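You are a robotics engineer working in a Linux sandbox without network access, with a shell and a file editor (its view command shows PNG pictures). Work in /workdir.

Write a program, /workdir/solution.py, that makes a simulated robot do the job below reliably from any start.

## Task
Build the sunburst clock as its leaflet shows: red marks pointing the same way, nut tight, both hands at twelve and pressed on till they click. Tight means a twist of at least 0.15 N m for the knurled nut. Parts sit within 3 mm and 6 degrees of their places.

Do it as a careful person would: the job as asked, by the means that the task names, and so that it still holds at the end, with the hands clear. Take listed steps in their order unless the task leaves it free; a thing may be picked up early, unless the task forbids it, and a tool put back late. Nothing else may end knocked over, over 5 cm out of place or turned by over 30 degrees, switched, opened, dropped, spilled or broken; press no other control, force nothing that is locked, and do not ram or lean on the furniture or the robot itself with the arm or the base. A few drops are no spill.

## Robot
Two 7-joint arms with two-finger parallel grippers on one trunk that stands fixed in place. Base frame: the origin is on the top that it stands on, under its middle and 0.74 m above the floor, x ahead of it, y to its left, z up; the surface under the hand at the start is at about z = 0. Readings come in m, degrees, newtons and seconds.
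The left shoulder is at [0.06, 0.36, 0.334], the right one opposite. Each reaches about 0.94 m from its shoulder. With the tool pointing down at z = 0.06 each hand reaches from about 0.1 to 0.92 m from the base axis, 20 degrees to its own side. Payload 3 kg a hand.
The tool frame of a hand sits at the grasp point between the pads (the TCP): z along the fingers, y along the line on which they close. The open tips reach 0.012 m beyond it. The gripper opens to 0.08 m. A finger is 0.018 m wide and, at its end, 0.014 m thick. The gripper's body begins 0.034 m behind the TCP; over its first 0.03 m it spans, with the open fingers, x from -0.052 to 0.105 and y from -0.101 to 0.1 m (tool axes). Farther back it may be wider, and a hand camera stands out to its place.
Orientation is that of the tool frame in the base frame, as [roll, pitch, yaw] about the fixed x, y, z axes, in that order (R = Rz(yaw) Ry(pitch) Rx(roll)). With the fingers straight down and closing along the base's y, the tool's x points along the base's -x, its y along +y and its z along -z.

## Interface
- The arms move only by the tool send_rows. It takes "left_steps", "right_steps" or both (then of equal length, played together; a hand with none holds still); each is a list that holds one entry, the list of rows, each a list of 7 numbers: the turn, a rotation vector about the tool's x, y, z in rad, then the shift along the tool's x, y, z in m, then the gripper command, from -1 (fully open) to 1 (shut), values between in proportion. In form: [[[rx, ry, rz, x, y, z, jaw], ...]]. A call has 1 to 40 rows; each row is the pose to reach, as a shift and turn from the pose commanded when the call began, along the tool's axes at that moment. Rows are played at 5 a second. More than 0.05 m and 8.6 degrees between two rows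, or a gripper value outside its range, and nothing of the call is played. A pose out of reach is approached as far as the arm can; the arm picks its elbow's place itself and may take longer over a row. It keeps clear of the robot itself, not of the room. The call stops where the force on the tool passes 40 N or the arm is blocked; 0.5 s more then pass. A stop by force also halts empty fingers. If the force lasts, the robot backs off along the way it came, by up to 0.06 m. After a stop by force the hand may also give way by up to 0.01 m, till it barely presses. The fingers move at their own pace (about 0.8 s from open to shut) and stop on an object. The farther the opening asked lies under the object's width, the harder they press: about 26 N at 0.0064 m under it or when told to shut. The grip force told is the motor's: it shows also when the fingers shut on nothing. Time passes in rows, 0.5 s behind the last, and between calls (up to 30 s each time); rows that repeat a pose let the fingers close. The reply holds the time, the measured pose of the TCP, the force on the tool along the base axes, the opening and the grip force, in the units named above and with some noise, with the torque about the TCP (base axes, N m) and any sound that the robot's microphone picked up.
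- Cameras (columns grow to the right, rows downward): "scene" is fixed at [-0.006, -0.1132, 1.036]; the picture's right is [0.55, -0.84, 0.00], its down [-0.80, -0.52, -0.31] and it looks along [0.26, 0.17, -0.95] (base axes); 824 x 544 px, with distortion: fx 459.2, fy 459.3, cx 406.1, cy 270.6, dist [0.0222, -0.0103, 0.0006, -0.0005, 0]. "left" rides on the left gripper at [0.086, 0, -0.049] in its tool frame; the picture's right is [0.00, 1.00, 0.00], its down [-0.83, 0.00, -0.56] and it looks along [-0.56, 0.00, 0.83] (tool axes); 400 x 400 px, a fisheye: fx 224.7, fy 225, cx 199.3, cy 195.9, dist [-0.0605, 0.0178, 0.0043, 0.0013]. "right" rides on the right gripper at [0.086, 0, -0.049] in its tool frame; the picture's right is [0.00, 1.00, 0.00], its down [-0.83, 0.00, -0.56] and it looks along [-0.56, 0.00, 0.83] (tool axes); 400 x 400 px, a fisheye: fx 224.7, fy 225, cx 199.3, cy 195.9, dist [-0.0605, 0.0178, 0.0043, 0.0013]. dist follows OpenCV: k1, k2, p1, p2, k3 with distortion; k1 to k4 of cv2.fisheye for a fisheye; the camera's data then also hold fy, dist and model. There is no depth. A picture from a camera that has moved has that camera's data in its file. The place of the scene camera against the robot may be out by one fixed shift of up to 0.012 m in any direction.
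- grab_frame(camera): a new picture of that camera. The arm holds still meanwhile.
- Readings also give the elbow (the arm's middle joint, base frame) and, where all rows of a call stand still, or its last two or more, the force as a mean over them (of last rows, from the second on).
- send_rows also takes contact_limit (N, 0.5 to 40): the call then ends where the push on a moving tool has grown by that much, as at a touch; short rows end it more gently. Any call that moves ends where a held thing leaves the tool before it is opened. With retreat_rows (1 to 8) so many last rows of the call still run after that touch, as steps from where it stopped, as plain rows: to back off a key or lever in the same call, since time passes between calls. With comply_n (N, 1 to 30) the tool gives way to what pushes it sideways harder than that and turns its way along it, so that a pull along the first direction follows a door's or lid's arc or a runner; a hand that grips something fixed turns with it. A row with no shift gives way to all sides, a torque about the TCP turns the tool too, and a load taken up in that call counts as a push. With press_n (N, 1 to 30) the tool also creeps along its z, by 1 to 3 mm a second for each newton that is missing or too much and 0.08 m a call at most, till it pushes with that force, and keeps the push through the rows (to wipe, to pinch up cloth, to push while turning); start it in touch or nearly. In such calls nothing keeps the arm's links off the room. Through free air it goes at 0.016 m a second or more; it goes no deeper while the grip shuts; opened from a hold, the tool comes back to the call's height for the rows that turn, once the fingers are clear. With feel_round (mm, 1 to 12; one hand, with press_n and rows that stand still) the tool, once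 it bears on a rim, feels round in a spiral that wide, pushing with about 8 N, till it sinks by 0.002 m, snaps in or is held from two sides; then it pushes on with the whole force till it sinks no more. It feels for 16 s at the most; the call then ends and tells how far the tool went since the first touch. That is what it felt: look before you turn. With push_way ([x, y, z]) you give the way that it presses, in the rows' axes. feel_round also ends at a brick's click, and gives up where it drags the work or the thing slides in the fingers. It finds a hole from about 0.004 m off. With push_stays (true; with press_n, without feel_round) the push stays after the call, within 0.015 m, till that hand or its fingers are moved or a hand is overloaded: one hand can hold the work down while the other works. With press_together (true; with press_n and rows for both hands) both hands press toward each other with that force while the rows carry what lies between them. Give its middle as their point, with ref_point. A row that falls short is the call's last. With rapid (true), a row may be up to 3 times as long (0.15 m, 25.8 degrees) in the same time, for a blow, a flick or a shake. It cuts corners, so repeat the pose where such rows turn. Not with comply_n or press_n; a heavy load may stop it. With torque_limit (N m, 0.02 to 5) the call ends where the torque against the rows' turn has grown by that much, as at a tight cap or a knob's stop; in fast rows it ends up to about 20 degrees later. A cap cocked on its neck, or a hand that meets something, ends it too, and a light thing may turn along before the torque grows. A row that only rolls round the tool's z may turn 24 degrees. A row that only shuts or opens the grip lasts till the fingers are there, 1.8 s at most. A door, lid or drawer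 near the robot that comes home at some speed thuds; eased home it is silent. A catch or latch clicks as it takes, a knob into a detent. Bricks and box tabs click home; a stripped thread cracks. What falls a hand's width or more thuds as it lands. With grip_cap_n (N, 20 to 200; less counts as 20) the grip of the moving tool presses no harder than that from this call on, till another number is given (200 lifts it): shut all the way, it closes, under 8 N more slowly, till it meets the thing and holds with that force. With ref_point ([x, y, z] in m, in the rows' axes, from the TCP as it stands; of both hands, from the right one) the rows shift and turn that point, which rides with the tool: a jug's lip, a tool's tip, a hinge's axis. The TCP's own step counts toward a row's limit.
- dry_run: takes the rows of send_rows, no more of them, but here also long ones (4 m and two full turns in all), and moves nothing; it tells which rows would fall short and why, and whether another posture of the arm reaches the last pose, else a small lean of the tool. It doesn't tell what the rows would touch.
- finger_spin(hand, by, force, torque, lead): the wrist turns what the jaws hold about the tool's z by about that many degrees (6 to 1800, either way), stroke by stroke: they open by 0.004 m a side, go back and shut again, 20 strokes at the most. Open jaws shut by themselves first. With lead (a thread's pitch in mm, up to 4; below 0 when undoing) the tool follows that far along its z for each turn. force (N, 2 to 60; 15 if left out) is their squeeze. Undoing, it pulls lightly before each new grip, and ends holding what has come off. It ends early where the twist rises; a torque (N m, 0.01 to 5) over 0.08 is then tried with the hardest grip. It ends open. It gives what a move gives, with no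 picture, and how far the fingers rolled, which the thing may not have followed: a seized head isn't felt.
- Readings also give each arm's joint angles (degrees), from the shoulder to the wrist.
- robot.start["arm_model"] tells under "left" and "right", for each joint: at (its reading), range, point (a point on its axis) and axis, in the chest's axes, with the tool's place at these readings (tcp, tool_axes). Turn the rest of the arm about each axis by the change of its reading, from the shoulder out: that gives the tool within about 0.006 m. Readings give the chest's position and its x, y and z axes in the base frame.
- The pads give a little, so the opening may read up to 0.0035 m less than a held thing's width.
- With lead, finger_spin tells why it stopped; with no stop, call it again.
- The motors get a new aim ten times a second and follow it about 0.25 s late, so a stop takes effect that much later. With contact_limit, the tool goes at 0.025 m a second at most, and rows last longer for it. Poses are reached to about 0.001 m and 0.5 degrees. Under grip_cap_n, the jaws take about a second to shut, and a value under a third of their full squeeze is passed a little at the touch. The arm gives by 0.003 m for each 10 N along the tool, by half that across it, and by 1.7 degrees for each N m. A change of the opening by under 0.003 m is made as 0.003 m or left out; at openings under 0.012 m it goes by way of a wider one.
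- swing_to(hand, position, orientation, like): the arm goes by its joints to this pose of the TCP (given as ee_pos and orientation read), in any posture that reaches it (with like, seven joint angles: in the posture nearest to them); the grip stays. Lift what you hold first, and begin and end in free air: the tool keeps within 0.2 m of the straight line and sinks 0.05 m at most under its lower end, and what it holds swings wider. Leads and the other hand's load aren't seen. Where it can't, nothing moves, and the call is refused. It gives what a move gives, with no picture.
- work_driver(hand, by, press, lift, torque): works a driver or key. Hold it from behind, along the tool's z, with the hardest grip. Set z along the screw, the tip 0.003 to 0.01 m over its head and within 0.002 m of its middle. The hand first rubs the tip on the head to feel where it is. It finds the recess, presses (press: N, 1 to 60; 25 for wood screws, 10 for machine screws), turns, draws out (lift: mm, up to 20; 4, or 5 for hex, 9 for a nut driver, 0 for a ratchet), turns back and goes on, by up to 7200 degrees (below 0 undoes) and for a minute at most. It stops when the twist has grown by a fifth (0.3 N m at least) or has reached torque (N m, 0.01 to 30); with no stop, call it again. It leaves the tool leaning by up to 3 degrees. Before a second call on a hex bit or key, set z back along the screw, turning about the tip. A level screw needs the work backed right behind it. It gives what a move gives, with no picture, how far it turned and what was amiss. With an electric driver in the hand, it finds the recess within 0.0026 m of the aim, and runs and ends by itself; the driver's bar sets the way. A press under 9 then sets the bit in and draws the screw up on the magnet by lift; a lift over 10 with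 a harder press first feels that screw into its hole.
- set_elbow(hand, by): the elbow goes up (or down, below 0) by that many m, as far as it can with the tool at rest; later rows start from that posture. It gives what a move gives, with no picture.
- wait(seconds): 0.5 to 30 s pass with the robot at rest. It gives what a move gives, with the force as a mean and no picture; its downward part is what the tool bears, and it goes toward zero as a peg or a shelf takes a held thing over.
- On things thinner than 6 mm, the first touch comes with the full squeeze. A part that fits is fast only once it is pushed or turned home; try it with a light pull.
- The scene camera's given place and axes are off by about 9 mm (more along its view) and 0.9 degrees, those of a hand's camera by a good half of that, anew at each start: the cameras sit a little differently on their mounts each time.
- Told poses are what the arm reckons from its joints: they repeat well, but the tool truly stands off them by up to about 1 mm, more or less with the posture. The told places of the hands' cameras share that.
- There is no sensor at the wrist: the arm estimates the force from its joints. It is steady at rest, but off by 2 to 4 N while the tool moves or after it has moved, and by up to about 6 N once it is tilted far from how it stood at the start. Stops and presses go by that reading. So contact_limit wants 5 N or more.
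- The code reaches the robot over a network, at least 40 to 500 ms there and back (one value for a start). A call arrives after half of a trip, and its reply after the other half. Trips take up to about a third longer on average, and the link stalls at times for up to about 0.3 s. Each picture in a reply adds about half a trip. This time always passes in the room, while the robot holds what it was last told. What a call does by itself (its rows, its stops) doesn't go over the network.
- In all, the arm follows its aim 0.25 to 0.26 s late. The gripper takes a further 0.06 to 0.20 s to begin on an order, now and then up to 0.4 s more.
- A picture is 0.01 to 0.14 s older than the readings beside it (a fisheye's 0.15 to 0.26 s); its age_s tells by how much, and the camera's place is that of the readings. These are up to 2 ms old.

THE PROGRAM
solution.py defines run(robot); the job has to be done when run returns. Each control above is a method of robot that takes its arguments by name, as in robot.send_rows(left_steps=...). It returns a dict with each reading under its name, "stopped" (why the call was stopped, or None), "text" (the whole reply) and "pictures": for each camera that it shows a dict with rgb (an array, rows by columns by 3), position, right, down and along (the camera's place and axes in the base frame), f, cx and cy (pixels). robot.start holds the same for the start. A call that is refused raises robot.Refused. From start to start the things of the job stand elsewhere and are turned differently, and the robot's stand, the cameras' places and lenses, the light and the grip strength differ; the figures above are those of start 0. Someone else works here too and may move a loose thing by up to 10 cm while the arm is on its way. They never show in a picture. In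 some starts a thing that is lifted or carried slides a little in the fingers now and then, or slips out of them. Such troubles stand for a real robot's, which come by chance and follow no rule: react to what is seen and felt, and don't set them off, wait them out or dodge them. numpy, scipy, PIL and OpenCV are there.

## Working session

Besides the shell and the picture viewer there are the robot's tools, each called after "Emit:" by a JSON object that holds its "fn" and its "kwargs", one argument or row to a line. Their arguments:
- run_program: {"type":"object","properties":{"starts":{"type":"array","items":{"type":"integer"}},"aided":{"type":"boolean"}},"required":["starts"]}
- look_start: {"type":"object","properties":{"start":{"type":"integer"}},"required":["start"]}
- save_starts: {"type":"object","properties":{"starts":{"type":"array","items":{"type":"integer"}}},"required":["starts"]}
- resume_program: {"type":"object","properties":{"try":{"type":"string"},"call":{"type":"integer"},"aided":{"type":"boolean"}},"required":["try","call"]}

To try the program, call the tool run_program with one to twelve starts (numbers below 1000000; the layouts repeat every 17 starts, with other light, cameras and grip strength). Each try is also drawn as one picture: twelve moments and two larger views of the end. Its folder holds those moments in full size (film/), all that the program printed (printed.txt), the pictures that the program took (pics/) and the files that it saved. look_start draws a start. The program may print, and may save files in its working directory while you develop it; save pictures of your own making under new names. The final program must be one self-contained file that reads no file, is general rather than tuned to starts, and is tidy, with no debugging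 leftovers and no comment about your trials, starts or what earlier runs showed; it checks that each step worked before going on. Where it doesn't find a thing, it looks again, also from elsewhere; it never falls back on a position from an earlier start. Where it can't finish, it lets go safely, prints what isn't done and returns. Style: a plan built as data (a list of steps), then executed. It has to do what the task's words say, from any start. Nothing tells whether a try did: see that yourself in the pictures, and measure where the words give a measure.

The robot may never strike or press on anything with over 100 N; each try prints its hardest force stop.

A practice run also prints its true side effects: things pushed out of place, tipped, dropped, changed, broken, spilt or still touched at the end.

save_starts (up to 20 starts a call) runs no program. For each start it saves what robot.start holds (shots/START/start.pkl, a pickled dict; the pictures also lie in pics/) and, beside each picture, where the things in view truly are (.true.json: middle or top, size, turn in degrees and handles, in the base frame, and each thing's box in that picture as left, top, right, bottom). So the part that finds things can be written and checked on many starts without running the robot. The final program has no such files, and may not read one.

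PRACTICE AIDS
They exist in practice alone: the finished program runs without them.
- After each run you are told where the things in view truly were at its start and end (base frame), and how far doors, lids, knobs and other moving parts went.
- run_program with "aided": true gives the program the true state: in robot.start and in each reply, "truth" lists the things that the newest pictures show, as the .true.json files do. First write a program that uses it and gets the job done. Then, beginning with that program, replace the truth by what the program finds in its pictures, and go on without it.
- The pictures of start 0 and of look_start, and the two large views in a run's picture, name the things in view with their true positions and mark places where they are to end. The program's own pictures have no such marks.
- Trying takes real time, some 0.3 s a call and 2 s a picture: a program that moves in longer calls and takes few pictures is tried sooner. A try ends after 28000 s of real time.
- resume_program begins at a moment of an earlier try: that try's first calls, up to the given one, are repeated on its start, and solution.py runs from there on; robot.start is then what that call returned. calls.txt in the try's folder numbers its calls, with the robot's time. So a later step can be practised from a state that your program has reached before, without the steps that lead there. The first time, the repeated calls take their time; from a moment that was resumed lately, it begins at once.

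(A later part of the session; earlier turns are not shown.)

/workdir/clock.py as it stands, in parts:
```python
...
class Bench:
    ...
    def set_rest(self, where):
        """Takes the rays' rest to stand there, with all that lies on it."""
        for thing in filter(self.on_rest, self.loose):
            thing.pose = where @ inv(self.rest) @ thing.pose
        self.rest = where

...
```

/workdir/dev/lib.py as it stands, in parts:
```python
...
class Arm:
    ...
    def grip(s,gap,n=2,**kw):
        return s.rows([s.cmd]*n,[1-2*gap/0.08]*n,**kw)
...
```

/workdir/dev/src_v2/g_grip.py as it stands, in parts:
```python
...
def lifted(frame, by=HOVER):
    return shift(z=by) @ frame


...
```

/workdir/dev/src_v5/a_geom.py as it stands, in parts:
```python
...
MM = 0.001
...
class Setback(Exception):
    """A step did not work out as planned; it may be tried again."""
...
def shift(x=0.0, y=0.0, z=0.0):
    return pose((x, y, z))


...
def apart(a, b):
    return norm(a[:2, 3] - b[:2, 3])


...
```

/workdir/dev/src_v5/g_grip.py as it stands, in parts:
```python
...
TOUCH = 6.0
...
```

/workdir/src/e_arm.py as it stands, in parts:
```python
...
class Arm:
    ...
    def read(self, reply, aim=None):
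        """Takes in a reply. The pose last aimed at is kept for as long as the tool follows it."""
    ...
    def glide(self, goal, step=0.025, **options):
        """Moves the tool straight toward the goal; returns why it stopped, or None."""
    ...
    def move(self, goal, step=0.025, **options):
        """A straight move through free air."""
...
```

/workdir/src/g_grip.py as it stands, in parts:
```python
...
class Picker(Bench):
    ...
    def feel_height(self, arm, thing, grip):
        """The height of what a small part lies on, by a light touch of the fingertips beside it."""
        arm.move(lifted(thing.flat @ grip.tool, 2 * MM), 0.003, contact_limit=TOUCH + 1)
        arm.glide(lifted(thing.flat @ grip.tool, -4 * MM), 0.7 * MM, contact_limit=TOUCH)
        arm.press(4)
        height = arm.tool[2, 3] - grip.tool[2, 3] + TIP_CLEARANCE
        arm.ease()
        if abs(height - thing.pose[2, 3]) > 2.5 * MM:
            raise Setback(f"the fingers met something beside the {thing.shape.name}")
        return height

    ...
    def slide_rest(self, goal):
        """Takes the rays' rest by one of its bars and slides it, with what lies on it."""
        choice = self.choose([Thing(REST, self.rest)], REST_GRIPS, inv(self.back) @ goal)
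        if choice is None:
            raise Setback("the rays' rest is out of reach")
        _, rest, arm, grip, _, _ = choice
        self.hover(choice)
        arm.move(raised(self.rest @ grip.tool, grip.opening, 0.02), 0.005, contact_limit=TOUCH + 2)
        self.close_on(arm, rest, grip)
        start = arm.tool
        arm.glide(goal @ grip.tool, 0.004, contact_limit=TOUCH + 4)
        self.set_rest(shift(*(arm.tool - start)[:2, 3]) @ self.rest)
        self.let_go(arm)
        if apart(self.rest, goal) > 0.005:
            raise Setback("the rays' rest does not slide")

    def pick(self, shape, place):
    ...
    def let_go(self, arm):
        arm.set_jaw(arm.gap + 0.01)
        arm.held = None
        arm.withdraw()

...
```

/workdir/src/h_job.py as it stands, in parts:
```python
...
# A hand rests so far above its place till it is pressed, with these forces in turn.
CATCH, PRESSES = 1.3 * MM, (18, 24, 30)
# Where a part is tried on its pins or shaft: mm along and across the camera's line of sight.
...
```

```bash
cd /workdir; cat src/f_bench.py
```

```text
# ---------------------------------------------------------------- what lies where

TABLE_MIDDLE, TABLE_EXTENT = (0.3, -0.08), (0.36, 0.68)
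# Camera places (x, y to the arm's own side, z) and tilts from which the table is seen.
LOOKOUTS = [((0.32, 0.10, 0.40), 10), ((0.17, 0.15, 0.37), 20), ((0.32, 0.42, 0.40), 20)]
# Distance, yaw and tilt of the views of the back that calibrate a camera, with spares.
CALIBRATION_VIEWS = [(0.24, -20, 30), (0.17, -20, 0), (0.16, 70, 15), (0.15, 150, 0),
                     (0.2, 30, 20), (0.19, 110, 10), (0.2, -70, 10), (0.22, 0, 0), (0.22, 90, 0)]
KIT = {DIAL: 1, NUT: 1, MINUTE_HAND: 1, HOUR_HAND: 1, BROWN_RAY: 3, TEAL_RAY: 3}
# The heights at which a loose part may lie: on the rays' rest, on the rays there, and on the clock.
REST_HEIGHT, ON_RAYS, ON_CLOCK = 0.01, 0.018, (0.028, 0.038, 0.048)
# The ways in which a fallen part may be propped up on something.
PROPS = [np.eye(4), *(turn("z", way) @ turn("y", angle) @ turn("z", -way)
                      for way, angle in product(range(0, 360, 90), (8, 20)))]
SEARCH_PLACES = list(product((0.42, 0.18), (-0.25, 0.25, -0.5, 0.0, 0.5)))


def on_table(shape):
    return (0.0, REST_HEIGHT) if shape in RAYS else (0.0,)


def lying(thing):
    """The pose of a loose part: flat, unless it is clearly propped up."""
    return thing.pose if lean(thing.pose) > 2.5 else thing.flat


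def is_astray(thing):
    """Whether a loose part lies aslant or on top of something."""
    return lean(thing.pose) > 2.5 or thing.pose[2, 3] > on_table(thing.shape)[-1] + 0.003


def best_of(things):
    return max(things, key=lambda thing: thing.quality, default=None)


def refit_propped(thing, views):
    """Where a part fits poorly as lying flat, a clearly better fit that has it propped up, if there is one."""
    if thing.quality > 0.7:
        return thing
    fits = [fit(thing.shape, views, lifted(thing.flat, 0.003) @ prop, leeway(6, 8, 8, 5), 12) for prop in PROPS]
    return best_of([thing, *(other for other in fits if other.quality > max(thing.quality + 0.2, 0.7)
                             and -0.003 < carry(other.pose, thing.shape.corners)[:, 2].min() < 0.055)])


def share_found(thing, pieces):
    """How much of these pieces of its outline was found, or None if too few were in sight."""
    found = np.concatenate([m.found[pieces[m.pieces]] for m in thing.matches])
    return found.mean() if len(found) >= 5 else None


def is_back(back, heading_known):
    """Whether a fit agrees with the back's rings, its spokes and its red mark."""
    spokes, mark = share_found(back, BACK.edges.bulge > 0), share_found(back, BACK.edges.tone == "red")
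    return back.quality > 0.5 and (spokes or 0) > 0.5 and (heading_known if mark is None else mark > 0.4)


class Bench:
    """The arms, and what their cameras have found out about the table."""

    def __init__(self, robot):
        self.room = Room()
        self.arms = {side: Arm(robot, side, self.room) for side in SIDES}
        self.back = None
        self.mounted = []
        self.loose = []
        self.last_seen = {}
        self.misses = []
        self.kit_places, self.ray_places = [], []
        self.rest = self.rest_home = None

    def other(self, arm):
        return self.arms[SIDES[1 - SIDES.index(arm.side)]]

    def make_way(self, arm, posture=PARKED[0]):
        """Parks the other arm; this one steps aside first if it stands in the way of that."""
        try:
            self.other(arm).park(posture)
        except Setback:
            arm.park()
            self.other(arm).park(posture)

    def set_back(self, where):
        self.back = self.room.clock = where

    def on_rest(self, thing):
        if self.rest is None:
            return False
        x, y, z = (inv(self.rest) @ thing.pose)[:3, 3]
        return abs(x) < 0.03 and abs(y) < 0.14 and z > REST_HEIGHT / 2

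    def set_rest(self, where):
        """Takes the rays' rest to stand there, with all that lies on it."""
        for thing in filter(self.on_rest, self.loose):
            thing.pose = where @ inv(self.rest) @ thing.pose
        self.rest = where

    def clock(self, back):
        """The parts that are on the back, where they are when it lies at this pose."""
        return [Thing(part.shape, back @ part.pose) for part in self.mounted]

    def covers(self, view, back):
        held = [Thing(view.held.shape, view.tool @ view.held.pose)] if view.held else []
        return self.clock(back) + held

    def fit_back(self, views, guess, spread, reach):
        return fit(BACK, views, guess, spread, reach, self.covers)

    def seek_back(self, view):
        """The back, wherever it lies in this picture, or None."""
        if self.back is None:
            guesses = search(BACK, [view], TABLE_MIDDLE, TABLE_EXTENT, 0.0, 0.004, 3)
        else:
            way = heading(self.back)
            guesses = search(BACK, [view], self.back[:2, 3], 0.13, 0.0, 0.003, 3, (way - 28, way + 28))
        spread = leeway(4, 1.5, 0.3, 2) if view.mount.calibrated else leeway(8, 8, 1, 3)
        nearest = best_of(self.fit_back([view], guess, spread, 8) for guess in guesses)
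        if nearest is None:
            return None
        for angle in (0, 60, -60, 120, -120, 180):
            back = self.fit_back([view], nearest.pose @ turn("z", angle), spread, 3)
            if is_back(back, self.back is not None and not angle):
                return back
        return None

    def see_back(self, arm, view):
        """Brings the back's pose up to date; False if the arm had to go and look for it."""
        back = self.fit_back([view], self.back, leeway(2, 1, 0.3, 1), 6)
        back = back if is_back(back, True) else self.seek_back(view)
        if back:
            self.set_back(back.pose)
            return True
        arm.withdraw()
        for view in chain(self.views_of(arm, self.back[:3, 3], 0.28), self.lookouts(arm)):
            back = self.seek_back(view)
            if back:
                self.set_back(back.pose)
                return False
        raise Setback("the clock back is out of sight")

    def views_of(self, arm, place, distance):
        """Pictures of a place from the sides that the arm gets to."""
        self.make_way(arm)
        for yaw in (0, 90, -90, 45, -45, 180):
            for tilt in (15, 35):
                try:
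                    arm.swing_to(camera_on(place, distance, yaw, tilt))
                except Setback:
                    continue
                yield arm.look()
                break

    def lookouts(self, arm, places=LOOKOUTS):
        """Takes a picture from each of these places that the arm gets to."""
        self.make_way(arm)
        for (x, y, z), tilt in places:
            try:
                arm.swing_to(camera_at((x, y if arm.side == "left" else -y, z), 0, tilt))
            except Setback:
                continue
            yield arm.look()

    def find_back_and_leaflet(self):
        for arm in self.arms.values():
            for view in self.lookouts(arm):
                if self.room.leaflet is None:
                    guesses = search(LEAFLET, [view], (0.52, -0.1), (0.2, 0.36), 0.0, 0.004, 1, (-25, 25))
                    leaflets = [fit(LEAFLET, [view], guess, leeway(10, 6, 1, 3), 8) for guess in guesses]
                    if leaflets and leaflets[0].quality > 0.75:
                        self.room.leaflet = level(leaflets[0].pose, 0.0)
                back = self.seek_back(view)
                if back:
                    self.set_back(level(back.pose, 0.0))
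                if self.back is not None and self.room.leaflet is not None:
                    return
        if self.back is None:
            raise Setback("the clock back was not found")

    def calibrate(self, arm):
        """Learns how the arm's camera sits, from views of the back."""
        self.make_way(arm)
        views, backs = [], []
        for distance, yaw, tilt in CALIBRATION_VIEWS * 2:
            try:
                arm.swing_to(camera_on(carry(self.back, (0, 0, 0.018)), distance,
                                       -yaw if arm.side == "left" else yaw, tilt))
            except Setback:
                continue
            view = arm.look()
            back = self.seek_back(view)
            if back is None:
                continue
            if apart(back.pose, self.back) > 0.03:
                views, backs = [], []
            self.set_back(level(back.pose, 0.0))
            views, backs = views[-3:] + [view], backs[-3:] + [back]
            if len(views) == 4:
                error, where, worst = calibrate(views, backs)
                if worst < 0.7:
                    arm.mount.error, arm.mount.calibrated = error, True
                    backs = [self.fit_back([view], where, leeway(1, 1, 0.3, 0.3), 2) for view in views]
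                    arm.mount.error, where, _ = calibrate(views, backs)
                    return self.set_back(where)
        raise Setback(f"the {arm.side} camera could not be calibrated")

    def vacant(self, places, keep_off=0.11, z=0.0):
        """Where a part that is not yet known could lie at height z, at least keep_off from the clock's axis."""
        off_axis = norm(places - self.back[:2, 3], axis=-1)
        vacant = (keep_off <= off_axis) & (off_axis < 0.6)
        for x, y, radius in ((0.05, 0.36, 0.08), (0.05, -0.36, 0.08), (-0.01, 0, 0.06)):
            vacant &= norm(places - (x, y), axis=-1) > radius
        if self.room.leaflet is not None:
            x, y = np.moveaxis((places - self.room.leaflet[:2, 3]) @ self.room.leaflet[:2, :2], -1, 0)
            vacant &= (x < np.where(abs(y) > LEAFLET_WIDTH / 2, 0.12, 0.0)) & (y > 0.1 - TABLE_END)
        for thing in self.loose if z < ON_RAYS else ():
            outline = carry(thing.pose, thing.shape.corners)[:, :2]
            for corner in np.linspace(outline, outline.mean(0), 6).reshape(-1, 2):
                vacant &= norm(places - corner, axis=-1) > 0.012
        return vacant

    def missing(self, shape):
        return KIT[shape] - sum(thing.shape is shape for thing in self.loose + self.mounted)

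    def is_known(self, thing):
        return any(norm((other.pose - thing.pose)[:3, 3]) < 0.005 for other in self.loose + self.clock(self.back))

    def credit(self, thing):
        """The quality of a fit, less if little of the part was in sight or if it was missed there before."""
        in_sight = sum(len(m.found) for m in thing.matches) / len(thing.shape.edges.bulge)
        misses = sum(miss.shape is thing.shape and apart(miss.pose, thing.pose) < 0.015 for miss in self.misses)
        return thing.quality * min(2.2 * in_sight / len(thing.matches) ** 0.5, 1) - 0.12 * misses

    def candidates(self, shape, views, heights, centre=TABLE_MIDDLE, extent=TABLE_EXTENT):
        """What looks like a part of this shape that is not yet known, the likeliest first."""
        def vacant(places):
            free = self.vacant(places, 0.0 if z > REST_HEIGHT else 0.065 if self.kit_places else 0.11, z)
            for other in self.loose + self.clock(self.back):
                if other.shape is shape:
                    free &= norm(places - other.pose[:2, 3], axis=-1) > 0.015
            return free

        things, cell = [], 0.003 if shape is DIAL else 0.002
        for z in heights:
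            guesses = search(shape, views, centre, extent, z, cell, 4 * self.missing(shape) + 2, vacant=vacant)
            things += [fit(shape, views, guess, leeway(3, 0.5, 0.3, 6), 3) for guess in guesses]
        return sorted((thing for thing in things if not self.is_known(thing)), key=self.credit, reverse=True)

    def adopt(self, things, least):
        """Notes the likeliest of these as loose parts; False if none of them has enough credit."""
        count = len(self.loose)
        for thing in sorted(things, key=self.credit, reverse=True):
            has_place = self.vacant(thing.pose[:2, 3], 0.0) or thing.quality > 0.8
            if self.credit(thing) > least and self.missing(thing.shape) and has_place and not self.is_known(thing):
                self.loose.append(Thing(thing.shape, lying(thing)))
        return len(self.loose) > count

    def seek_near(self, shape, place):
        """Looks closely round a place for a missing part; False if none is there."""
        on_clock = norm(place - self.back[:2, 3]) < 0.2
        heights = on_table(shape) + (ON_RAYS,) * int(on_clock or shape in RAYS) + ON_CLOCK * int(on_clock)
        for arm in sorted(self.arms.values(), key=lambda arm: abs(ROOT[arm.side][1, 3] - place[1])):
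            views = list(islice(self.views_of(arm, np.r_[place, 0.0], 0.25), 2))
            if views:
                back = on_clock and self.seek_back(views[-1])
                if back:
                    self.set_back(back.pose)
                things = self.candidates(shape, views, heights, place, 0.15)
                if self.adopt([refit_propped(thing, views) for thing in things[:4]], 0.5):
                    return True
        return False

    def look_for(self, shape):
        """Finds a missing part: where it was last seen, where it seems to be from afar, or anywhere else."""
        def places():
            if shape in self.last_seen:
                yield self.last_seen[shape][:2, 3]
            views = [view for arm in self.arms.values() for view in self.lookouts(arm)]
            yield from (thing.pose[:2, 3] for thing in self.candidates(shape, views, on_table(shape))[:3])
            yield from np.array([self.back[:2, 3], *SEARCH_PLACES])

        if not any(self.seek_near(shape, place) for place in places()):
            raise Setback(f"no {shape.name} was found")

    def forget(self, thing):
        """Notes that a loose part was not to be had where it was taken to be."""
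        self.loose.remove(thing)
        self.misses.append(thing)
        self.last_seen[thing.shape] = thing.pose

    def survey(self, step):
        """Finds the back and the leaflet, calibrates both cameras, and finds the loose parts."""
        for arm in self.arms.values():
            arm.rise(max(0.36 - arm.tool[2, 3], 0.01), 0.04)
        self.find_back_and_leaflet()
        views = []
        for arm in self.arms.values():
            if not arm.mount.calibrated:
                self.calibrate(arm)
            views += self.lookouts(arm)
        self.loose = []
        for shapes in ([DIAL], [NUT], HANDS, RAYS):
            self.adopt([thing for shape in shapes for thing in self.candidates(shape, views, on_table(shape)[-1:])], 0.4)
        self.kit_places = [thing.pose[:2, 3] for thing in self.loose if thing.shape not in RAYS]
        rays = [thing.pose for thing in self.loose if thing.shape in RAYS]
        if rays:
            self.rest = self.rest_home = level(np.median(rays, 0), 0.0)
            self.ray_places = [inv(self.rest) @ ray for ray in rays]
            self.room.clutter = self.rest @ shift(0.095)
```

```bash
cd /workdir; grep -rh "click_home.*press_n" runs/05[0-9]_*/log.txt runs/04[0-9]_*/log.txt | awk '{s=($0 ~ /snap/); p=($0 ~ /passed its/); print $4,$5,"snap="s,"stop="p}' | sort | uniq -c; grep -h "click_home" runs/059_start62/log.txt | cut -c1-220;  grep -h -B2 -A1 "passed its limit" runs/05[0-9]_*/log.txt runs/04[0-9]_*/log.txt | grep -v "fit#" | cut -c1-200 | head -70; tail -5 runs/059_start62/calls.txt | cut -c1-300
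```

```text
      2 {'press_n': 18} snap=0 stop=0
     61 {'press_n': 18} snap=1 stop=0
      6 {'press_n': 18} snap=1 stop=1
      2 {'press_n': 24} snap=1 stop=0
 #537 click_home l {'contact_limit': 6.0} z=61.9 F=[-0.1, -1.6, 1.0] T=0.02 gap=0.0062/0.1 ['stopped in row 12 (left hand): the force on the tool changed by as much as was asked; the commanded pose now l']
 #538 click_home l {'press_n': 18} z=60.6 F=[-0.4, 0.2, 3.7] T=0.26 gap=0.0062/0.1 ['heard: snap', 'stopped in row 3 (left hand): the force on the tool passed its limit at 40 N (the readings are from after the ']
 #631 click_home r {'contact_limit': 6.0} z=71.3 F=[-2.2, 0.5, 1.3] T=0.28 gap=0.0064/0.1 ['stopped in row 13 (right hand): the force on the tool changed by as much as was asked; the commanded pose now ']
 #632 click_home r {'press_n': 18} z=69.9 F=[-5.4, -4.7, 19.0] T=0.22 gap=0.0064/0.1 ['heard: snap']
 #545 stand_on_axis l {'contact_limit': 8.0} z=84.8 F=[0.1, 0.8, 2.7] T=-0.03 gap=0.0053/0.0 
 #553 click_home l {'contact_limit': 6.0} z=71.4 F=[0.0, -0.6, 0.4] T=-0.04 gap=0.0053/0.1 ['stopped in row 11 (left hand): the force on the tool changed by as much as was asked; the commanded pose no
 #554 click_home l {'press_n': 18} z=70.5 F=[0.5, 0.3, 1.0] T=-0.1 gap=0.0053/0.2 ['heard: snap', 'stopped in row 2 (left hand): the force on the tool passed its limit at 40 N (the readings are from a
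--
 #421 feel_height r {'contact_limit': 7.0} z=15.4 F=[-1.0, 0.3, -0.7] T=0.01 gap=0.0367/0.0 
 #422 feel_height r {'contact_limit': 6.0} z=12.4 F=[0.3, 0.2, -1.3] T=-0.03 gap=0.0367/0.0 ['stopped in row 7 (right hand): the force on the tool passed its limit at 40 N (the readings are from after
 #423 feel_height r {'press_n': 4} z=12.3 F=[-0.1, -0.3, 2.3] T=-0.02 gap=0.0367/0.1 
--
 #511 feel_height r {'contact_limit': 7.0} z=16.1 F=[1.0, 0.5, -0.4] T=-0.03 gap=0.0368/0.2 
 #512 feel_height r {'contact_limit': 6.0} z=12.8 F=[1.0, 0.6, -0.4] T=-0.11 gap=0.0368/0.0 ['stopped in row 7 (right hand): the force on the tool passed its limit at 40 N (the readings are from after
 #513 feel_height r {'press_n': 4} z=12.8 F=[0.3, -0.2, 3.1] T=-0.11 gap=0.0367/0.0 
--
 #686 feel_height l {'contact_limit': 7.0} z=16.0 F=[0.6, -0.6, 1.1] T=0.11 gap=0.0235/0.0 
 #687 feel_height l {'contact_limit': 6.0} z=13.0 F=[0.6, -0.2, 1.0] T=0.13 gap=0.0235/0.0 ['stopped in row 7 (left hand): the force on the tool passed its limit at 40 N (the readings are from after t
 #688 feel_height l {'press_n': 4} z=13.0 F=[0.5, 0.5, 3.5] T=0.11 gap=0.0235/0.0 
--
 #837 stand_on_axis l {'contact_limit': 8.0} z=85.4 F=[0.2, 0.6, 0.8] T=-0.07 gap=0.0062/0.0 
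 #845 click_home l {'contact_limit': 6.0} z=71.6 F=[-0.3, 0.7, 0.5] T=0.17 gap=0.0062/0.2 ['stopped in row 11 (left hand): the force on the tool changed by as much as was asked; the commanded pose now
 #846 click_home l {'press_n': 18} z=70.7 F=[-0.5, 0.8, -0.9] T=0.09 gap=0.0062/0.0 ['heard: snap', 'stopped in row 3 (left hand): the force on the tool passed its limit at 45 N (the readings are from
--
 #615 stand_on_axis l {'contact_limit': 8.0} z=85.4 F=[-1.0, 2.3, -0.9] T=0.12 gap=0.0059/0.0 
 #623 click_home l {'contact_limit': 6.0} z=70.8 F=[0.5, 1.2, -0.3] T=0.26 gap=0.0059/0.1 ['stopped in row 13 (left hand): the force on the tool changed by as much as was asked; the commanded pose now
 #624 click_home l {'press_n': 18} z=69.2 F=[-0.6, 1.6, 1.4] T=0.21 gap=0.0059/0.0 ['heard: snap', 'stopped in row 2 (left hand): the force on the tool passed its limit at 40 N (the readings are from 
--
 #367 feel_height r {'contact_limit': 7.0} z=16.5 F=[-0.9, -0.4, 0.5] T=-0.02 gap=0.0367/0.0 
 #368 feel_height r {'contact_limit': 6.0} z=12.1 F=[0.5, 0.5, 0.1] T=0.07 gap=0.0367/0.0 ['stopped in row 8 (right hand): the force on the tool passed its limit at 40 N (the readings are from after t
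 #369 feel_height r {'press_n': 4} z=12.1 F=[0.6, -0.4, 3.6] T=0.07 gap=0.0367/0.0 
--
 #585 stand_on_axis l {'contact_limit': 8.0} z=77.9 F=[0.1, 1.3, 1.2] T=0.09 gap=0.0061/0.0 
 #589 click_home l {'contact_limit': 6.0} z=61.6 F=[0.6, -0.3, 3.2] T=0.29 gap=0.0061/0.1 
 #590 click_home l {'press_n': 18} z=60.5 F=[-0.3, 0.0, 1.1] T=0.08 gap=0.0061/0.0 ['heard: snap', 'stopped in row 3 (left hand): the force on the tool passed its limit at 40 N (the readings are from 
--
 #533 stand_on_axis l {'contact_limit': 8.0} z=76.9 F=[0.3, -0.2, 0.8] T=0.21 gap=0.0062/0.1 
 #537 click_home l {'contact_limit': 6.0} z=61.9 F=[-0.1, -1.6, 1.0] T=0.02 gap=0.0062/0.1 ['stopped in row 12 (left hand): the force on the tool changed by as much as was asked; the commanded pose no
 #538 click_home l {'press_n': 18} z=60.6 F=[-0.4, 0.2, 3.7] T=0.26 gap=0.0062/0.1 ['heard: snap', 'stopped in row 3 (left hand): the force on the tool passed its limit at 40 N (the readings are from 
--
 #272 feel_height l {'contact_limit': 7.0} z=16.1 F=[-0.5, -1.3, 2.9] T=0.29 gap=0.0352/0.1 
 #273 feel_height l {'contact_limit': 6.0} z=12.5 F=[0.3, -1.2, 2.2] T=0.25 gap=0.0382/0.0 ['stopped in row 9 (left hand): the force on the tool passed its limit at 40 N (the readings are from after t
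 #274 feel_height l {'press_n': 4} z=12.4 F=[0.1, -0.4, 3.1] T=0.25 gap=0.0382/0.2 
--
 #506 stand_on_axis l {'contact_limit': 8.0} z=76.6 F=[0.4, 0.5, -0.7] T=0.0 gap=0.0063/0.0 
 #508 click_home l {'contact_limit': 6.0} z=61.6 F=[0.5, 0.4, 1.3] T=-0.06 gap=0.0063/0.0 ['stopped in row 11 (left hand): the force on the tool changed by as much as was asked; the commanded pose now
 #509 click_home l {'press_n': 18} z=60.8 F=[-1.5, 1.4, 5.2] T=0.1 gap=0.0059/0.0 ['heard: snap', 'stopped in row 2 (left hand): the force on the tool passed its limit at 40 N (the readings are from a
634 973.6 s send_rows
635 974.5 s send_rows
636 974.6 s grab_frame
637 978.9 s swing_to
638 981.5 s swing_to
```

```bash
cd /workdir; python - <<'E'
import re
p='src/g_grip.py'; s=open(p).read()
old='''        arm.glide(goal @ grip.tool, 0.004, contact_limit=TOUCH + 4)
        self.set_rest(shift(*(arm.tool - start)[:2, 3]) @ self.rest)
        self.let_go(arm)
        if apart(self.rest, goal) > 0.005:
            raise Setback("the rays' rest does not slide")
'''
new='''        try:
            arm.move(goal @ grip.tool, 0.004, contact_limit=2 * TOUCH)
        finally:
            self.set_rest(shift(*(arm.tool - start)[:2, 3]) @ self.rest)
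        self.let_go(arm)
'''
assert old in s; s=s.replace(old,new)
old='arm.glide(lifted(thing.flat @ grip.tool, -4 * MM), 0.7 * MM, contact_limit=TOUCH)'
assert old in s; s=s.replace(old,old.replace('0.7','0.4'))
open(p,'w').write(s)
p='src/h_job.py'; s=open(p).read()
old='CATCH, PRESSES = 1.3 * MM, (18, 24, 30)'
assert old in s; s=s.replace(old,'CATCH, PRESSES = 1.3 * MM, (10, 14, 18, 24, 30)')
open(p,'w').write(s)
E
bash dev/build.sh; cat src/a_geom.py src/b_shapes.py
```

```text
"""Builds the sunburst clock: rays, dial, nut and hands, in the order of its leaflet.

Every part is found by matching its known outline against the pictures of the hand
cameras, which are first calibrated on the clock back. Lengths are in m, angles in degrees.
"""
from collections import namedtuple
from contextlib import contextmanager
from itertools import chain, combinations_with_replacement, islice, product

import cv2
import numpy as np
from numpy.linalg import inv, norm
from scipy.spatial.transform import Rotation

MM = 0.001
SIDES = ("right", "left")


class Setback(Exception):
    """A step did not work out as planned; it may be tried again."""


# ---------------------------------------------------------------- poses

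def pose(position=(0, 0, 0), axes=np.eye(3)):
    result = np.eye(4)
    result[:3, :3], result[:3, 3] = axes, position
    return result


def turn(axis, degrees):
    return pose(axes=Rotation.from_euler(axis, degrees, degrees=True).as_matrix())


def shift(x=0.0, y=0.0, z=0.0):
    return pose((x, y, z))


def twist(vector):
    """The pose of a shift (first three numbers) and a rotation vector (last three, rad)."""
    return pose(vector[:3], Rotation.from_rotvec(vector[3:]).as_matrix())


def untwist(frame):
    return np.r_[frame[:3, 3], Rotation.from_matrix(frame[:3, :3]).as_rotvec()]


def carry(frame, points):
    return np.asarray(points) @ frame[:3, :3].T + frame[:3, 3]


def heading(frame):
    return np.degrees(np.arctan2(frame[1, 0], frame[0, 0]))


def lean(frame):
    return np.degrees(np.arccos(np.clip(frame[2, 2], -1, 1)))


def angle_of(frame):
    return np.degrees(norm(untwist(frame)[3:]))


def apart(a, b):
    return norm(a[:2, 3] - b[:2, 3])


def wrap(degrees):
    return (degrees + 180) % 360 - 180


def level(frame, z):
    """The same place and heading, lying flat at height z."""
    return shift(frame[0, 3], frame[1, 3], z) @ turn("z", heading(frame))


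def downward(yaw=0.0, tilt=0.0):
    """Fingers down with the camera looking toward yaw; a positive tilt raises the camera."""
    return turn("z", yaw) @ turn("y", 180 + tilt)


# ---------------------------------------------------------------- the parts' shapes

# Weights on log(red, green, blue) that are higher inside an outline than outside it.
TONES = {"gold": (0.5, 0.45, -0.8), "red": (1.0, -1.0, 0.0), "teal": (-0.9, 0.7, 0.2),
         "brown": (1.6, -3.25, 1.6), "grey": (-1.0, -0.2, 0.9), "dark": (-0.4, -0.3, -0.1),
         "black": (-0.55, -0.2, 0.35), "paper": (-0.9, 0.0, 1.4)}
ALWAYS, NEAR, FAR = 0, 1, -1
CELL = 0.5 * MM

# Short pieces of outline, three points each, with the inside on their left.
Edges = namedtuple("Edges", "points tangents bulge facing tone")


def circle(radius, x=0.0, y=0.0):
    angles = np.linspace(0, 2 * np.pi, 181)
    return np.c_[x + radius * np.cos(angles), y + radius * np.sin(angles)]


def mirrored(*half):
    """A closed outline from its left half, given from the front to the rear."""
    left = np.array(half, float)
    return np.vstack([left, left[::-1] * [1, -1], left[:1]])


def spun(outline, degrees):
    return np.asarray(outline, float) @ turn("z", degrees)[:2, :2].T


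class Shape:
    """A part's outlines and heights, drawn in mm. Its x axis is the way that it points."""

    def __init__(self, name, pitch, reach, symmetry=1):
        self.name, self.pitch, self.symmetry = name, pitch, symmetry
        self.reach = reach * MM
        self.edges = None
        self.tops = np.zeros((int(2 * self.reach / CELL) + 1,) * 2, np.float32)
        self.corners = np.zeros((0, 3))

    def line(self, path, z, tone, facing=ALWAYS, bulge=0.0):
        path = np.c_[np.asarray(path, float), np.broadcast_to(z, len(path))]
        lengths = np.r_[0, norm(np.diff(path, axis=0), axis=1).cumsum()]
        count = max(round(lengths[-1] / self.pitch), 10 if np.allclose(path[0], path[-1]) else 2)
        marks = (np.arange(3 * count) + 0.5) / (3 * count) * lengths[-1]

        def along(where):
            return np.stack([np.interp(where, lengths, axis) for axis in path.T], 1).reshape(count, 3, 3)

        tangents = along(marks + lengths[-1] / count / 6) - along(marks - lengths[-1] / count / 6)
        tangents /= norm(tangents, axis=2, keepdims=True)
        keep = (tangents[:, 0] * tangents[:, 2]).sum(1) > 0.85
        new = Edges(along(marks)[keep] * MM, tangents[keep],
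                    *(np.full(keep.sum(), value) for value in (bulge * MM, facing, tone)))
        self.edges = new if self.edges is None else Edges(*map(np.concatenate, zip(self.edges, new)))

    def fill(self, outline, top):
        cells = (np.asarray(outline) * MM + self.reach) / CELL
        cv2.fillPoly(self.tops, [np.round(cells * 16).astype(np.int32)], top * MM, shift=4)
        self.corners = np.vstack([self.corners, np.c_[outline, np.zeros(len(outline))][::1 + len(outline) // 12] * MM])

    def prism(self, outline, bottom, top, tone):
        self.line(outline, top, tone, FAR)
        self.line(outline, bottom, tone, NEAR)
        self.fill(outline, top)

    def top_at(self, points):
        cells = np.round((points[..., :2] + self.reach) / CELL).astype(int).clip(0, len(self.tops) - 1)
        return self.tops[cells[..., 1], cells[..., 0]]

    def hides(self, points, eye):
        """Which of these points, given in the part's frame, lie behind it when seen from the eye."""
        sight = (eye - points) / np.maximum(eye[2] - points[:, 2:], 1e-3)
        low = np.maximum(-points[:, 2:], 0) + 0.6 * MM
        rises = low + np.linspace(0, 1, 24) ** 1.5 * np.maximum(self.tops.max() - points[:, 2:] - low, 0)
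        probes = points[:, None] + sight[:, None] * rises[..., None]
        return (probes[..., 2] < self.top_at(probes)).any(1)


def back_shape():
    shape = Shape("clock back", 5, 146)
    shape.line(circle(58.2), 18, "grey", FAR)
    for outline in (circle(100.4), circle(90.8)[::-1]):
        shape.line(outline, 18, "gold", FAR)
        shape.line(outline, 14.5, "gold", NEAR)
    for way in (1, -1):
        shape.line([(140, 1.8 * way), (100, 31.3 * way)][::way], 17.5, "red")
    shape.fill(mirrored((142, 0), (100, 31)), 18)
    for angle in range(30, 360, 60):
        shape.line(spun(circle(0.01, 132.8), angle), 13.5, "gold", bulge=6.8)
        shape.fill(spun(circle(6.8, 132.8), angle), 10)
        for span, way in product(((62, 87), (103, 122)), (1, -1)):
            shape.line(spun([(x, 0) for x in span[::way]], angle), 13.5, "gold", bulge=1.75)
    for radius, top in ((58, 18), (7, 28), (4, 38), (2.5, 48), (1.5, 56)):
        shape.fill(circle(radius), top)
    return shape


def ray_shape(name, tip, tone):
    """Its origin is at its widest place."""
    shape = Shape(name, 4, 76)
    shape.prism(mirrored((tip, 4.5), (0, 13.4), (-60, 7.5)), 0, 8, tone)
    for x in (-48, 7):
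        shape.line(circle(2.6, x), 8, "dark")
    return shape


def dial_shape():
    shape = Shape("dial", 4, 60)
    shape.line(circle(55), 10.6, "gold", FAR, bulge=2)
    shape.line(circle(57), 0, "gold", NEAR)
    shape.line(circle(53)[::-1], 3, "gold", NEAR)
    shape.line(mirrored((49.5, 0), (34, 8.3)), 3, "red")
    for angle, way in product(range(30, 360, 30), (1, -1)):
        shape.line(spun([(40, -way), (49, -way)][::way], angle), 3, "dark")
    shape.fill(circle(57), 13)
    shape.fill(circle(53), 3)
    return shape


def nut_shape():
    shape = Shape("nut", 3, 16, symmetry=360)
    shape.prism(circle(12.85), 0, 7.8, "gold")
    shape.line(circle(4.1), 8.4, "dark")
    return shape


def hand_shape(name, tip, waist, root, hole):
    shape = Shape(name, 2, 53)
    blade = mirrored((tip, 0), waist, (6, root))
    for side in (blade[:3], blade[3:6]):
        shape.line(side, 0.5, "black")
    shape.fill(blade, 1)
    shape.prism(circle(5.9)[12:-12], 0, 8.8, "black")
    shape.line(circle(hole), 9, "dark")
    return shape


def rest_shape():
    """The rays lie across its two bars, with their origins on its y axis."""
    shape = Shape("rays' rest", 5, 145)
    for x in (-33, 17):
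        shape.fill(mirrored((x + 10, 140), (x, 140)), 10)
    return shape


def leaflet_shape():
    """Its origin is the middle of its foot, and it leans along x."""
    shape = Shape("leaflet", 12, 215)
    shape.line([(0, 210), (0, -210)], 0, "paper")
    run = 1 / np.tan(np.radians(LEAFLET_SLOPE))
    for way in (1, -1):
        heights = np.array([4.0, 100])[::way]
        shape.line([(z * run, -210 * way) for z in heights], heights, "paper")
    return shape


LEAFLET_WIDTH, LEAFLET_HEIGHT, LEAFLET_SLOPE = 0.42, 0.265, 62.0
BACK, DIAL, NUT, REST, LEAFLET = back_shape(), dial_shape(), nut_shape(), rest_shape(), leaflet_shape()
BROWN_RAY = ray_shape("long brown ray", 72, "brown")
TEAL_RAY = ray_shape("short teal ray", 44, "teal")
HOUR_HAND = hand_shape("hour hand", 34.8, (21, 5.0), 2.4, 2.5)
MINUTE_HAND = hand_shape("minute hand", 50.5, (31, 3.45), 2.2, 1.55)
RAYS, HANDS = (BROWN_RAY, TEAL_RAY), (HOUR_HAND, MINUTE_HAND)
SMALL = (NUT, *HANDS)


class Thing:
    """A part and where it is."""

    def __init__(self, shape, where, quality=1.0):
        self.shape, self.pose, self.quality = shape, where, quality

    @property
    def flat(self):
        return level(self.pose, self.pose[2, 3])
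```

```bash
cd /workdir; cat src/c_view.py
```

```text
# ---------------------------------------------------------------- pictures

CAMERA = pose((0.086, 0, -0.049), np.array([[0, -0.8267, -0.5626], [1, 0, 0], [0, -0.5626, 0.8267]]))
PICTURE_RADIUS = 226


class Mount:
    """How a hand camera truly sits, against the place that is told for it."""

    def __init__(self):
        self.error = np.eye(4)
        self.calibrated = False


def camera_at(place, yaw, tilt):
    """The tool pose that puts the camera at this place."""
    return shift(*place) @ downward(yaw, tilt) @ shift(*-CAMERA[:3, 3])


def camera_on(target, distance, yaw, tilt):
    """The tool pose that has the target in the middle of the picture."""
    return camera_at(target - distance * (downward(yaw, tilt) @ CAMERA)[:3, 2], yaw, tilt)


def unit(vectors):
    return vectors / np.maximum(norm(vectors, axis=-1, keepdims=True), 1e-12)


def log_colour(colours):
    return np.log(np.maximum(colours, 0) + 10)


def gripper_boxes(gap):
    """Lowest and highest corners, in the tool's frame, of the boxes that cover the gripper."""
    boxes = [[(-0.05, -0.11, -0.2), (0.031, 0.11, -0.033)]]
    for way, (wide, thick, low, high) in product((1, -1), ((0.01, 0.016, -0.02, 0.0125), (0.012, 0.03, -0.04, -0.01))):
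        boxes.append(np.sort([(-wide, way * (gap / 2 + 0.001), low), (wide, way * (gap / 2 + thick), high)], 0))
    return np.array(boxes)


class View:
    """One picture of a hand camera."""

    def __init__(self, picture, mount, gap, held=None):
        self.mount, self.gap, self.held = mount, gap, held
        axes = np.stack([picture["right"], picture["down"], picture["along"]], 1)
        self.told = pose(picture["position"], Rotation.from_matrix(axes).as_matrix())
        self.tool = self.told @ inv(CAMERA)
        self.image = cv2.GaussianBlur(np.asarray(picture["rgb"], np.float32), (0, 0), 0.6)
        self.centre = np.array([picture["cx"], picture["cy"]])
        self.focal = np.array([picture["f"], picture["fy"]])
        self.lens = [*picture["dist"][3::-1], 1.0]

    @property
    def camera(self):
        return self.told @ self.mount.error

    def pixels(self, points, camera=None):
        local = carry(inv(self.camera if camera is None else camera), points)
        angle = np.arctan2(norm(local[..., :2], axis=-1), local[..., 2])
        return self.centre + self.focal * unit(local[..., :2]) * (angle * np.polyval(self.lens, angle ** 2))[..., None]

    def colours(self, pixels):
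        """The colours at a two-dimensional array of pixels."""
        return cv2.remap(self.image, pixels.astype(np.float32), None, cv2.INTER_CUBIC)

    def shows(self, points):
        """Which points lie within the picture and not behind the gripper."""
        pixels = self.pixels(points)
        seen = ((pixels > 4) & (pixels < np.array(self.image.shape[1::-1]) - 5)).all(-1)
        seen &= norm(pixels - self.centre, axis=-1) < PICTURE_RADIUS
        eye = carry(inv(self.tool), self.camera[:3, 3])
        sight = carry(inv(self.tool), points) - eye + 1e-9
        doubt = 0.0 if self.mount.calibrated else 0.006
        for low, high in gripper_boxes(self.gap):
            a, b = (low - doubt - eye) / sight, (high + doubt - eye) / sight
            seen &= np.minimum(a, b).max(-1).clip(0) > np.maximum(a, b).min(-1).clip(None, 1)
        return seen


# ---------------------------------------------------------------- fitting an outline

PROFILE_STEP = 0.25
WEAKEST_EDGE = 0.07
# A piece of outline does not count if it is seen end on (sine of the angle), or if all round it is white.
END_ON, WASHED_OUT = 0.22, 190

# Pieces of the outline, their points in the part's frame, where each was seen, and its normal there.
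Matches = namedtuple("Matches", "pieces points pixels normals found")


def match_edges(view, shape, where, reach, covers):
    """Looks for each visible piece of the outline within reach pixels of where it should be."""
    edges, eye = shape.edges, carry(inv(where), view.camera[:3, 3])
    outward = unit(np.cross(edges.tangents, eye - edges.points))
    points = edges.points + outward * edges.bulge[:, None, None]
    wall = np.cross(edges.tangents[:, 1], (0, 0, 1))
    keep = edges.facing * (wall * (eye - points[:, 1])).sum(1) >= 0
    keep &= norm(np.cross(edges.tangents[:, 1], unit(eye - points[:, 1])), axis=1) > END_ON
    keep &= ~shape.hides(points[:, 1] + wall * 0.8 * MM, eye)
    for side in (-1, 1):
        probes = carry(where, points[:, 1 + side] + outward[:, 1] * (side + 0.5) * 0.6 * MM)
        keep &= view.shows(probes)
        for cover in covers:
            local, lens = carry(inv(cover.pose), probes), carry(inv(cover.pose), view.camera[:3, 3])
            keep &= ~cover.shape.hides(local, lens)
            if shape in HANDS and cover.shape in HANDS:
                # A black outline does not show in front of a black part either.
                beyond = lens + (local - lens) * lens[2] / (lens[2] - local[:, 2:])
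                keep &= ~cover.shape.hides(beyond, lens) | (edges.tone != "black")
    points, count = points[keep], keep.sum()
    if not count:
        return Matches(np.zeros(0, int), np.zeros((0, 3)), np.zeros((0, 2)), np.zeros((0, 2)), np.zeros(0, bool))

    pixels = view.pixels(carry(where, points))
    along = unit(view.pixels(carry(where, points + 1e-5 * edges.tangents[keep])) - pixels)
    normals = np.stack([-along[..., 1], along[..., 0]], -1)
    offsets = np.arange(-reach - 2.5, reach + 2.6, PROFILE_STEP)
    profiles = view.colours((pixels[:, :, None] + normals[:, :, None] * offsets[:, None]).reshape(3 * count, -1, 2))
    profiles = profiles.reshape(count, 3, -1, 3).mean(1)

    rows, logs = np.arange(count), log_colour(profiles)
    tones = np.array([TONES[tone] for tone in edges.tone[keep]])
    contrasts = logs[:, 5:-15] - logs[:, 15:-5]
    steps = np.einsum("nkc,nc->nk", contrasts, tones)
    if shape in RAYS:
        # Where glare takes their colour away, a contrast of any kind will do.
        pale = steps.max(1) < 2 * WEAKEST_EDGE
        steps[pale] = np.maximum(steps, 0.4 * norm(contrasts, axis=2))[pale]
    best = (steps * np.exp(-0.4 * (offsets[10:-10] / reach) ** 2)).argmax(1)
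    near = profiles[rows[:, None], best[:, None] + np.arange(21)]
    slopes = np.einsum("nkc,nc->nk", near[:, :-6] - near[:, 6:], near[:, 5] - near[:, 15])
    peak = slopes[:, 1:-1].argmax(1) + 1
    a, b, c = (slopes[rows, peak + k] for k in (-1, 0, 1))
    offset = offsets[best + peak + 3] + PROFILE_STEP * np.clip((a - c) / np.minimum(a - 2 * b + c, -1e-6) / 2, -1, 1)
    found = (steps[rows, best] > WEAKEST_EDGE) & (b >= a) & (b >= c)
    matches = (np.flatnonzero(keep), points[:, 1], pixels[:, 1] + normals[:, 1] * offset[:, None], normals[:, 1], found)
    telling = found | (profiles.min((1, 2)) < WASHED_OUT)
    return Matches(*(column[telling] for column in matches))


def misfit(view, matches, where, camera=None):
    """How many pixels each edge that was found lies off the outline."""
    off = view.pixels(carry(where, matches.points), camera) - matches.pixels
    return (off * matches.normals).sum(1)[matches.found]


def settle(residuals, spread, start, scale):
    """Robust least squares for numbers that are expected within spread of zero."""
    x = np.array(start, float)
    for _ in range(4):
        off = residuals(x)
        rates = np.stack([residuals(x + 1e-6 * step) - off for step in np.eye(len(x))], 1) / 1e-6
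        weighted = rates.T / (scale ** 2 + off ** 2) / 2
        x -= np.linalg.solve(weighted @ rates + np.diag(spread ** -2.0), weighted @ off + x / spread ** 2)
    return x


def leeway(across, up, tilt, spin):
    """How far a pose may be off: across and up in mm, tilt and spin in degrees."""
    return np.r_[np.array([across, across, up]) * MM, np.radians([tilt, tilt, spin])]


def fit(shape, views, guess, spread, reach=4.0, covers=lambda view, where: (), carrier=lambda view: np.eye(4)):
    """The part near a guessed pose; its quality is the share of its visible outline that was found."""
    x = np.zeros(6)
    for span in [r for r in (12.0, 8.0, 6.0, 4.0, 3.0, 2.0, 1.5, 1.5) if r <= reach]:
        places = [carrier(view) @ guess for view in views]
        matches = [match_edges(view, shape, place @ twist(x), span, covers(view, place @ twist(x)))
                   for view, place in zip(views, places)]

        def residuals(change):
            moved = twist(change)
            return np.concatenate([misfit(v, m, p @ moved) for v, m, p in zip(views, matches, places)])

        x = settle(residuals, spread, x, span / 4)
    visible = sum(len(m.found) for m in matches)
    quality = (abs(residuals(x)) < 0.8).sum() / max(visible, len(shape.edges.bulge) / 6)
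    thing = Thing(shape, guess @ twist(x), quality)
    thing.matches = matches
    return thing


def calibrate(views, backs):
    """The mount's error and the back's pose that explain all views, and how many pixels the worst is off."""
    mount = views[0].mount
    first, x = level(backs[0].pose, 0.0), np.zeros(12)
    matches = [back.matches[0] for back in backs]

    def misfits(change):
        where = first @ twist(change[6:])
        return [misfit(view, m, where, view.told @ mount.error @ twist(change[:6])) for view, m in zip(views, matches)]

    for scale in (8.0, 2.0, 0.5, 0.4):
        x = settle(lambda change: np.concatenate(misfits(change)),
                   np.r_[leeway(8, 8, 1, 1), leeway(20, 1, 0.3, 3)], x, scale)
    return mount.error @ twist(x[:6]), first @ twist(x[6:]), max(np.median(abs(off)) for off in misfits(x))


# ---------------------------------------------------------------- searching the table

DIRECTIONS = 16
ROSE = np.array([(np.cos(a), np.sin(a)) for a in np.arange(DIRECTIONS) * 2 * np.pi / DIRECTIONS], np.float32)


def edge_evidence(view, grid, z, tone, facing):
    """For each direction and each place at height z: how much it looks like such an edge, and if it is seen."""
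    points = np.dstack([grid, np.full(grid.shape[:2], z)])
    pixels = view.pixels(points)
    shade = cv2.GaussianBlur(log_colour(view.colours(pixels)) @ np.float32(TONES[tone]), (0, 0), 0.8)
    slope = -np.dstack(np.gradient(shade))
    stretch = 1 / np.maximum(norm(np.gradient(pixels, axis=0), axis=2), 0.3).clip(None, 1)
    size = norm(slope, axis=2) + 1e-6
    strength = np.clip(size * stretch / 0.04 - 0.4, 0, 1)
    agreement = np.clip((slope @ ROSE.T) / size[..., None] * 5 - 3.8, 0, 1) * strength[..., None]
    agreement = cv2.blur(cv2.dilate(agreement.astype(np.float32), np.ones((3, 3))), (3, 3))
    seen = view.shows(points)[..., None] & (facing * ((view.camera[:2, 3] - grid) @ ROSE.T) >= 0)
    return np.moveaxis([(agreement - 0.35) * seen, seen], -1, 1).astype(np.float32)


def search(shape, views, centre, extent, z, cell, count, headings=None, vacant=lambda places: True):
    """The likeliest poses of a part that lies flat at height z, within extent of the centre."""
    edges = shape.edges
    pick = np.linspace(0, len(edges.bulge) - 1, min(len(edges.bulge), 160)).astype(int)
    outward = unit(np.cross(edges.tangents[pick, 1], (0, 0, 1)))
    points = edges.points[pick, 1] + outward * edges.bulge[pick, None]
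    layers = list(zip(np.round(points[:, 2] / (2 * cell)) * 2 * cell + z, edges.tone[pick], edges.facing[pick]))
    radius = norm(points[:, :2], axis=1).max()
    border, size = int(radius / cell) + 2, (np.broadcast_to(extent, 2) / cell).astype(int)
    grid = np.dstack(np.meshgrid(*(c + np.arange(-n - border, n + border + 1) * cell
                                   for c, n in zip(centre, size)), indexing="ij"))
    evidence = {}
    for layer in set(layers):
        votes, voters = sum(edge_evidence(view, grid, *layer) for view in views)
        evidence[layer] = votes / np.maximum(voters, 1) ** 0.75
    best, best_heading = np.full(2 * size + 1, -np.inf), np.zeros(2 * size + 1)
    for angle in np.arange(*(headings or (0, 360 / shape.symmetry)), np.degrees(2 * cell / radius)):
        cells = np.round(spun(points[:, :2], angle) / cell).astype(int) + border
        ways = (spun(outward[:, :2], angle) @ ROSE.T).argmax(1)
        score = np.zeros(best.shape, np.float32)
        for layer, (i, j), way in zip(layers, cells, ways):
            score += evidence[layer][way, i:i + best.shape[0], j:j + best.shape[1]]
        best_heading[score > best] = angle
        best = np.maximum(best, score)
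    grid = grid[border:-border, border:-border]
    peaks = np.argwhere((best > 0) & (best == cv2.dilate(best, np.ones((9, 9)))) & vacant(grid))
    peaks = peaks[np.argsort(-best[tuple(peaks.T)])][:count]
    return [shift(*grid[i, j], z) @ turn("z", best_heading[i, j]) for i, j in peaks]
```

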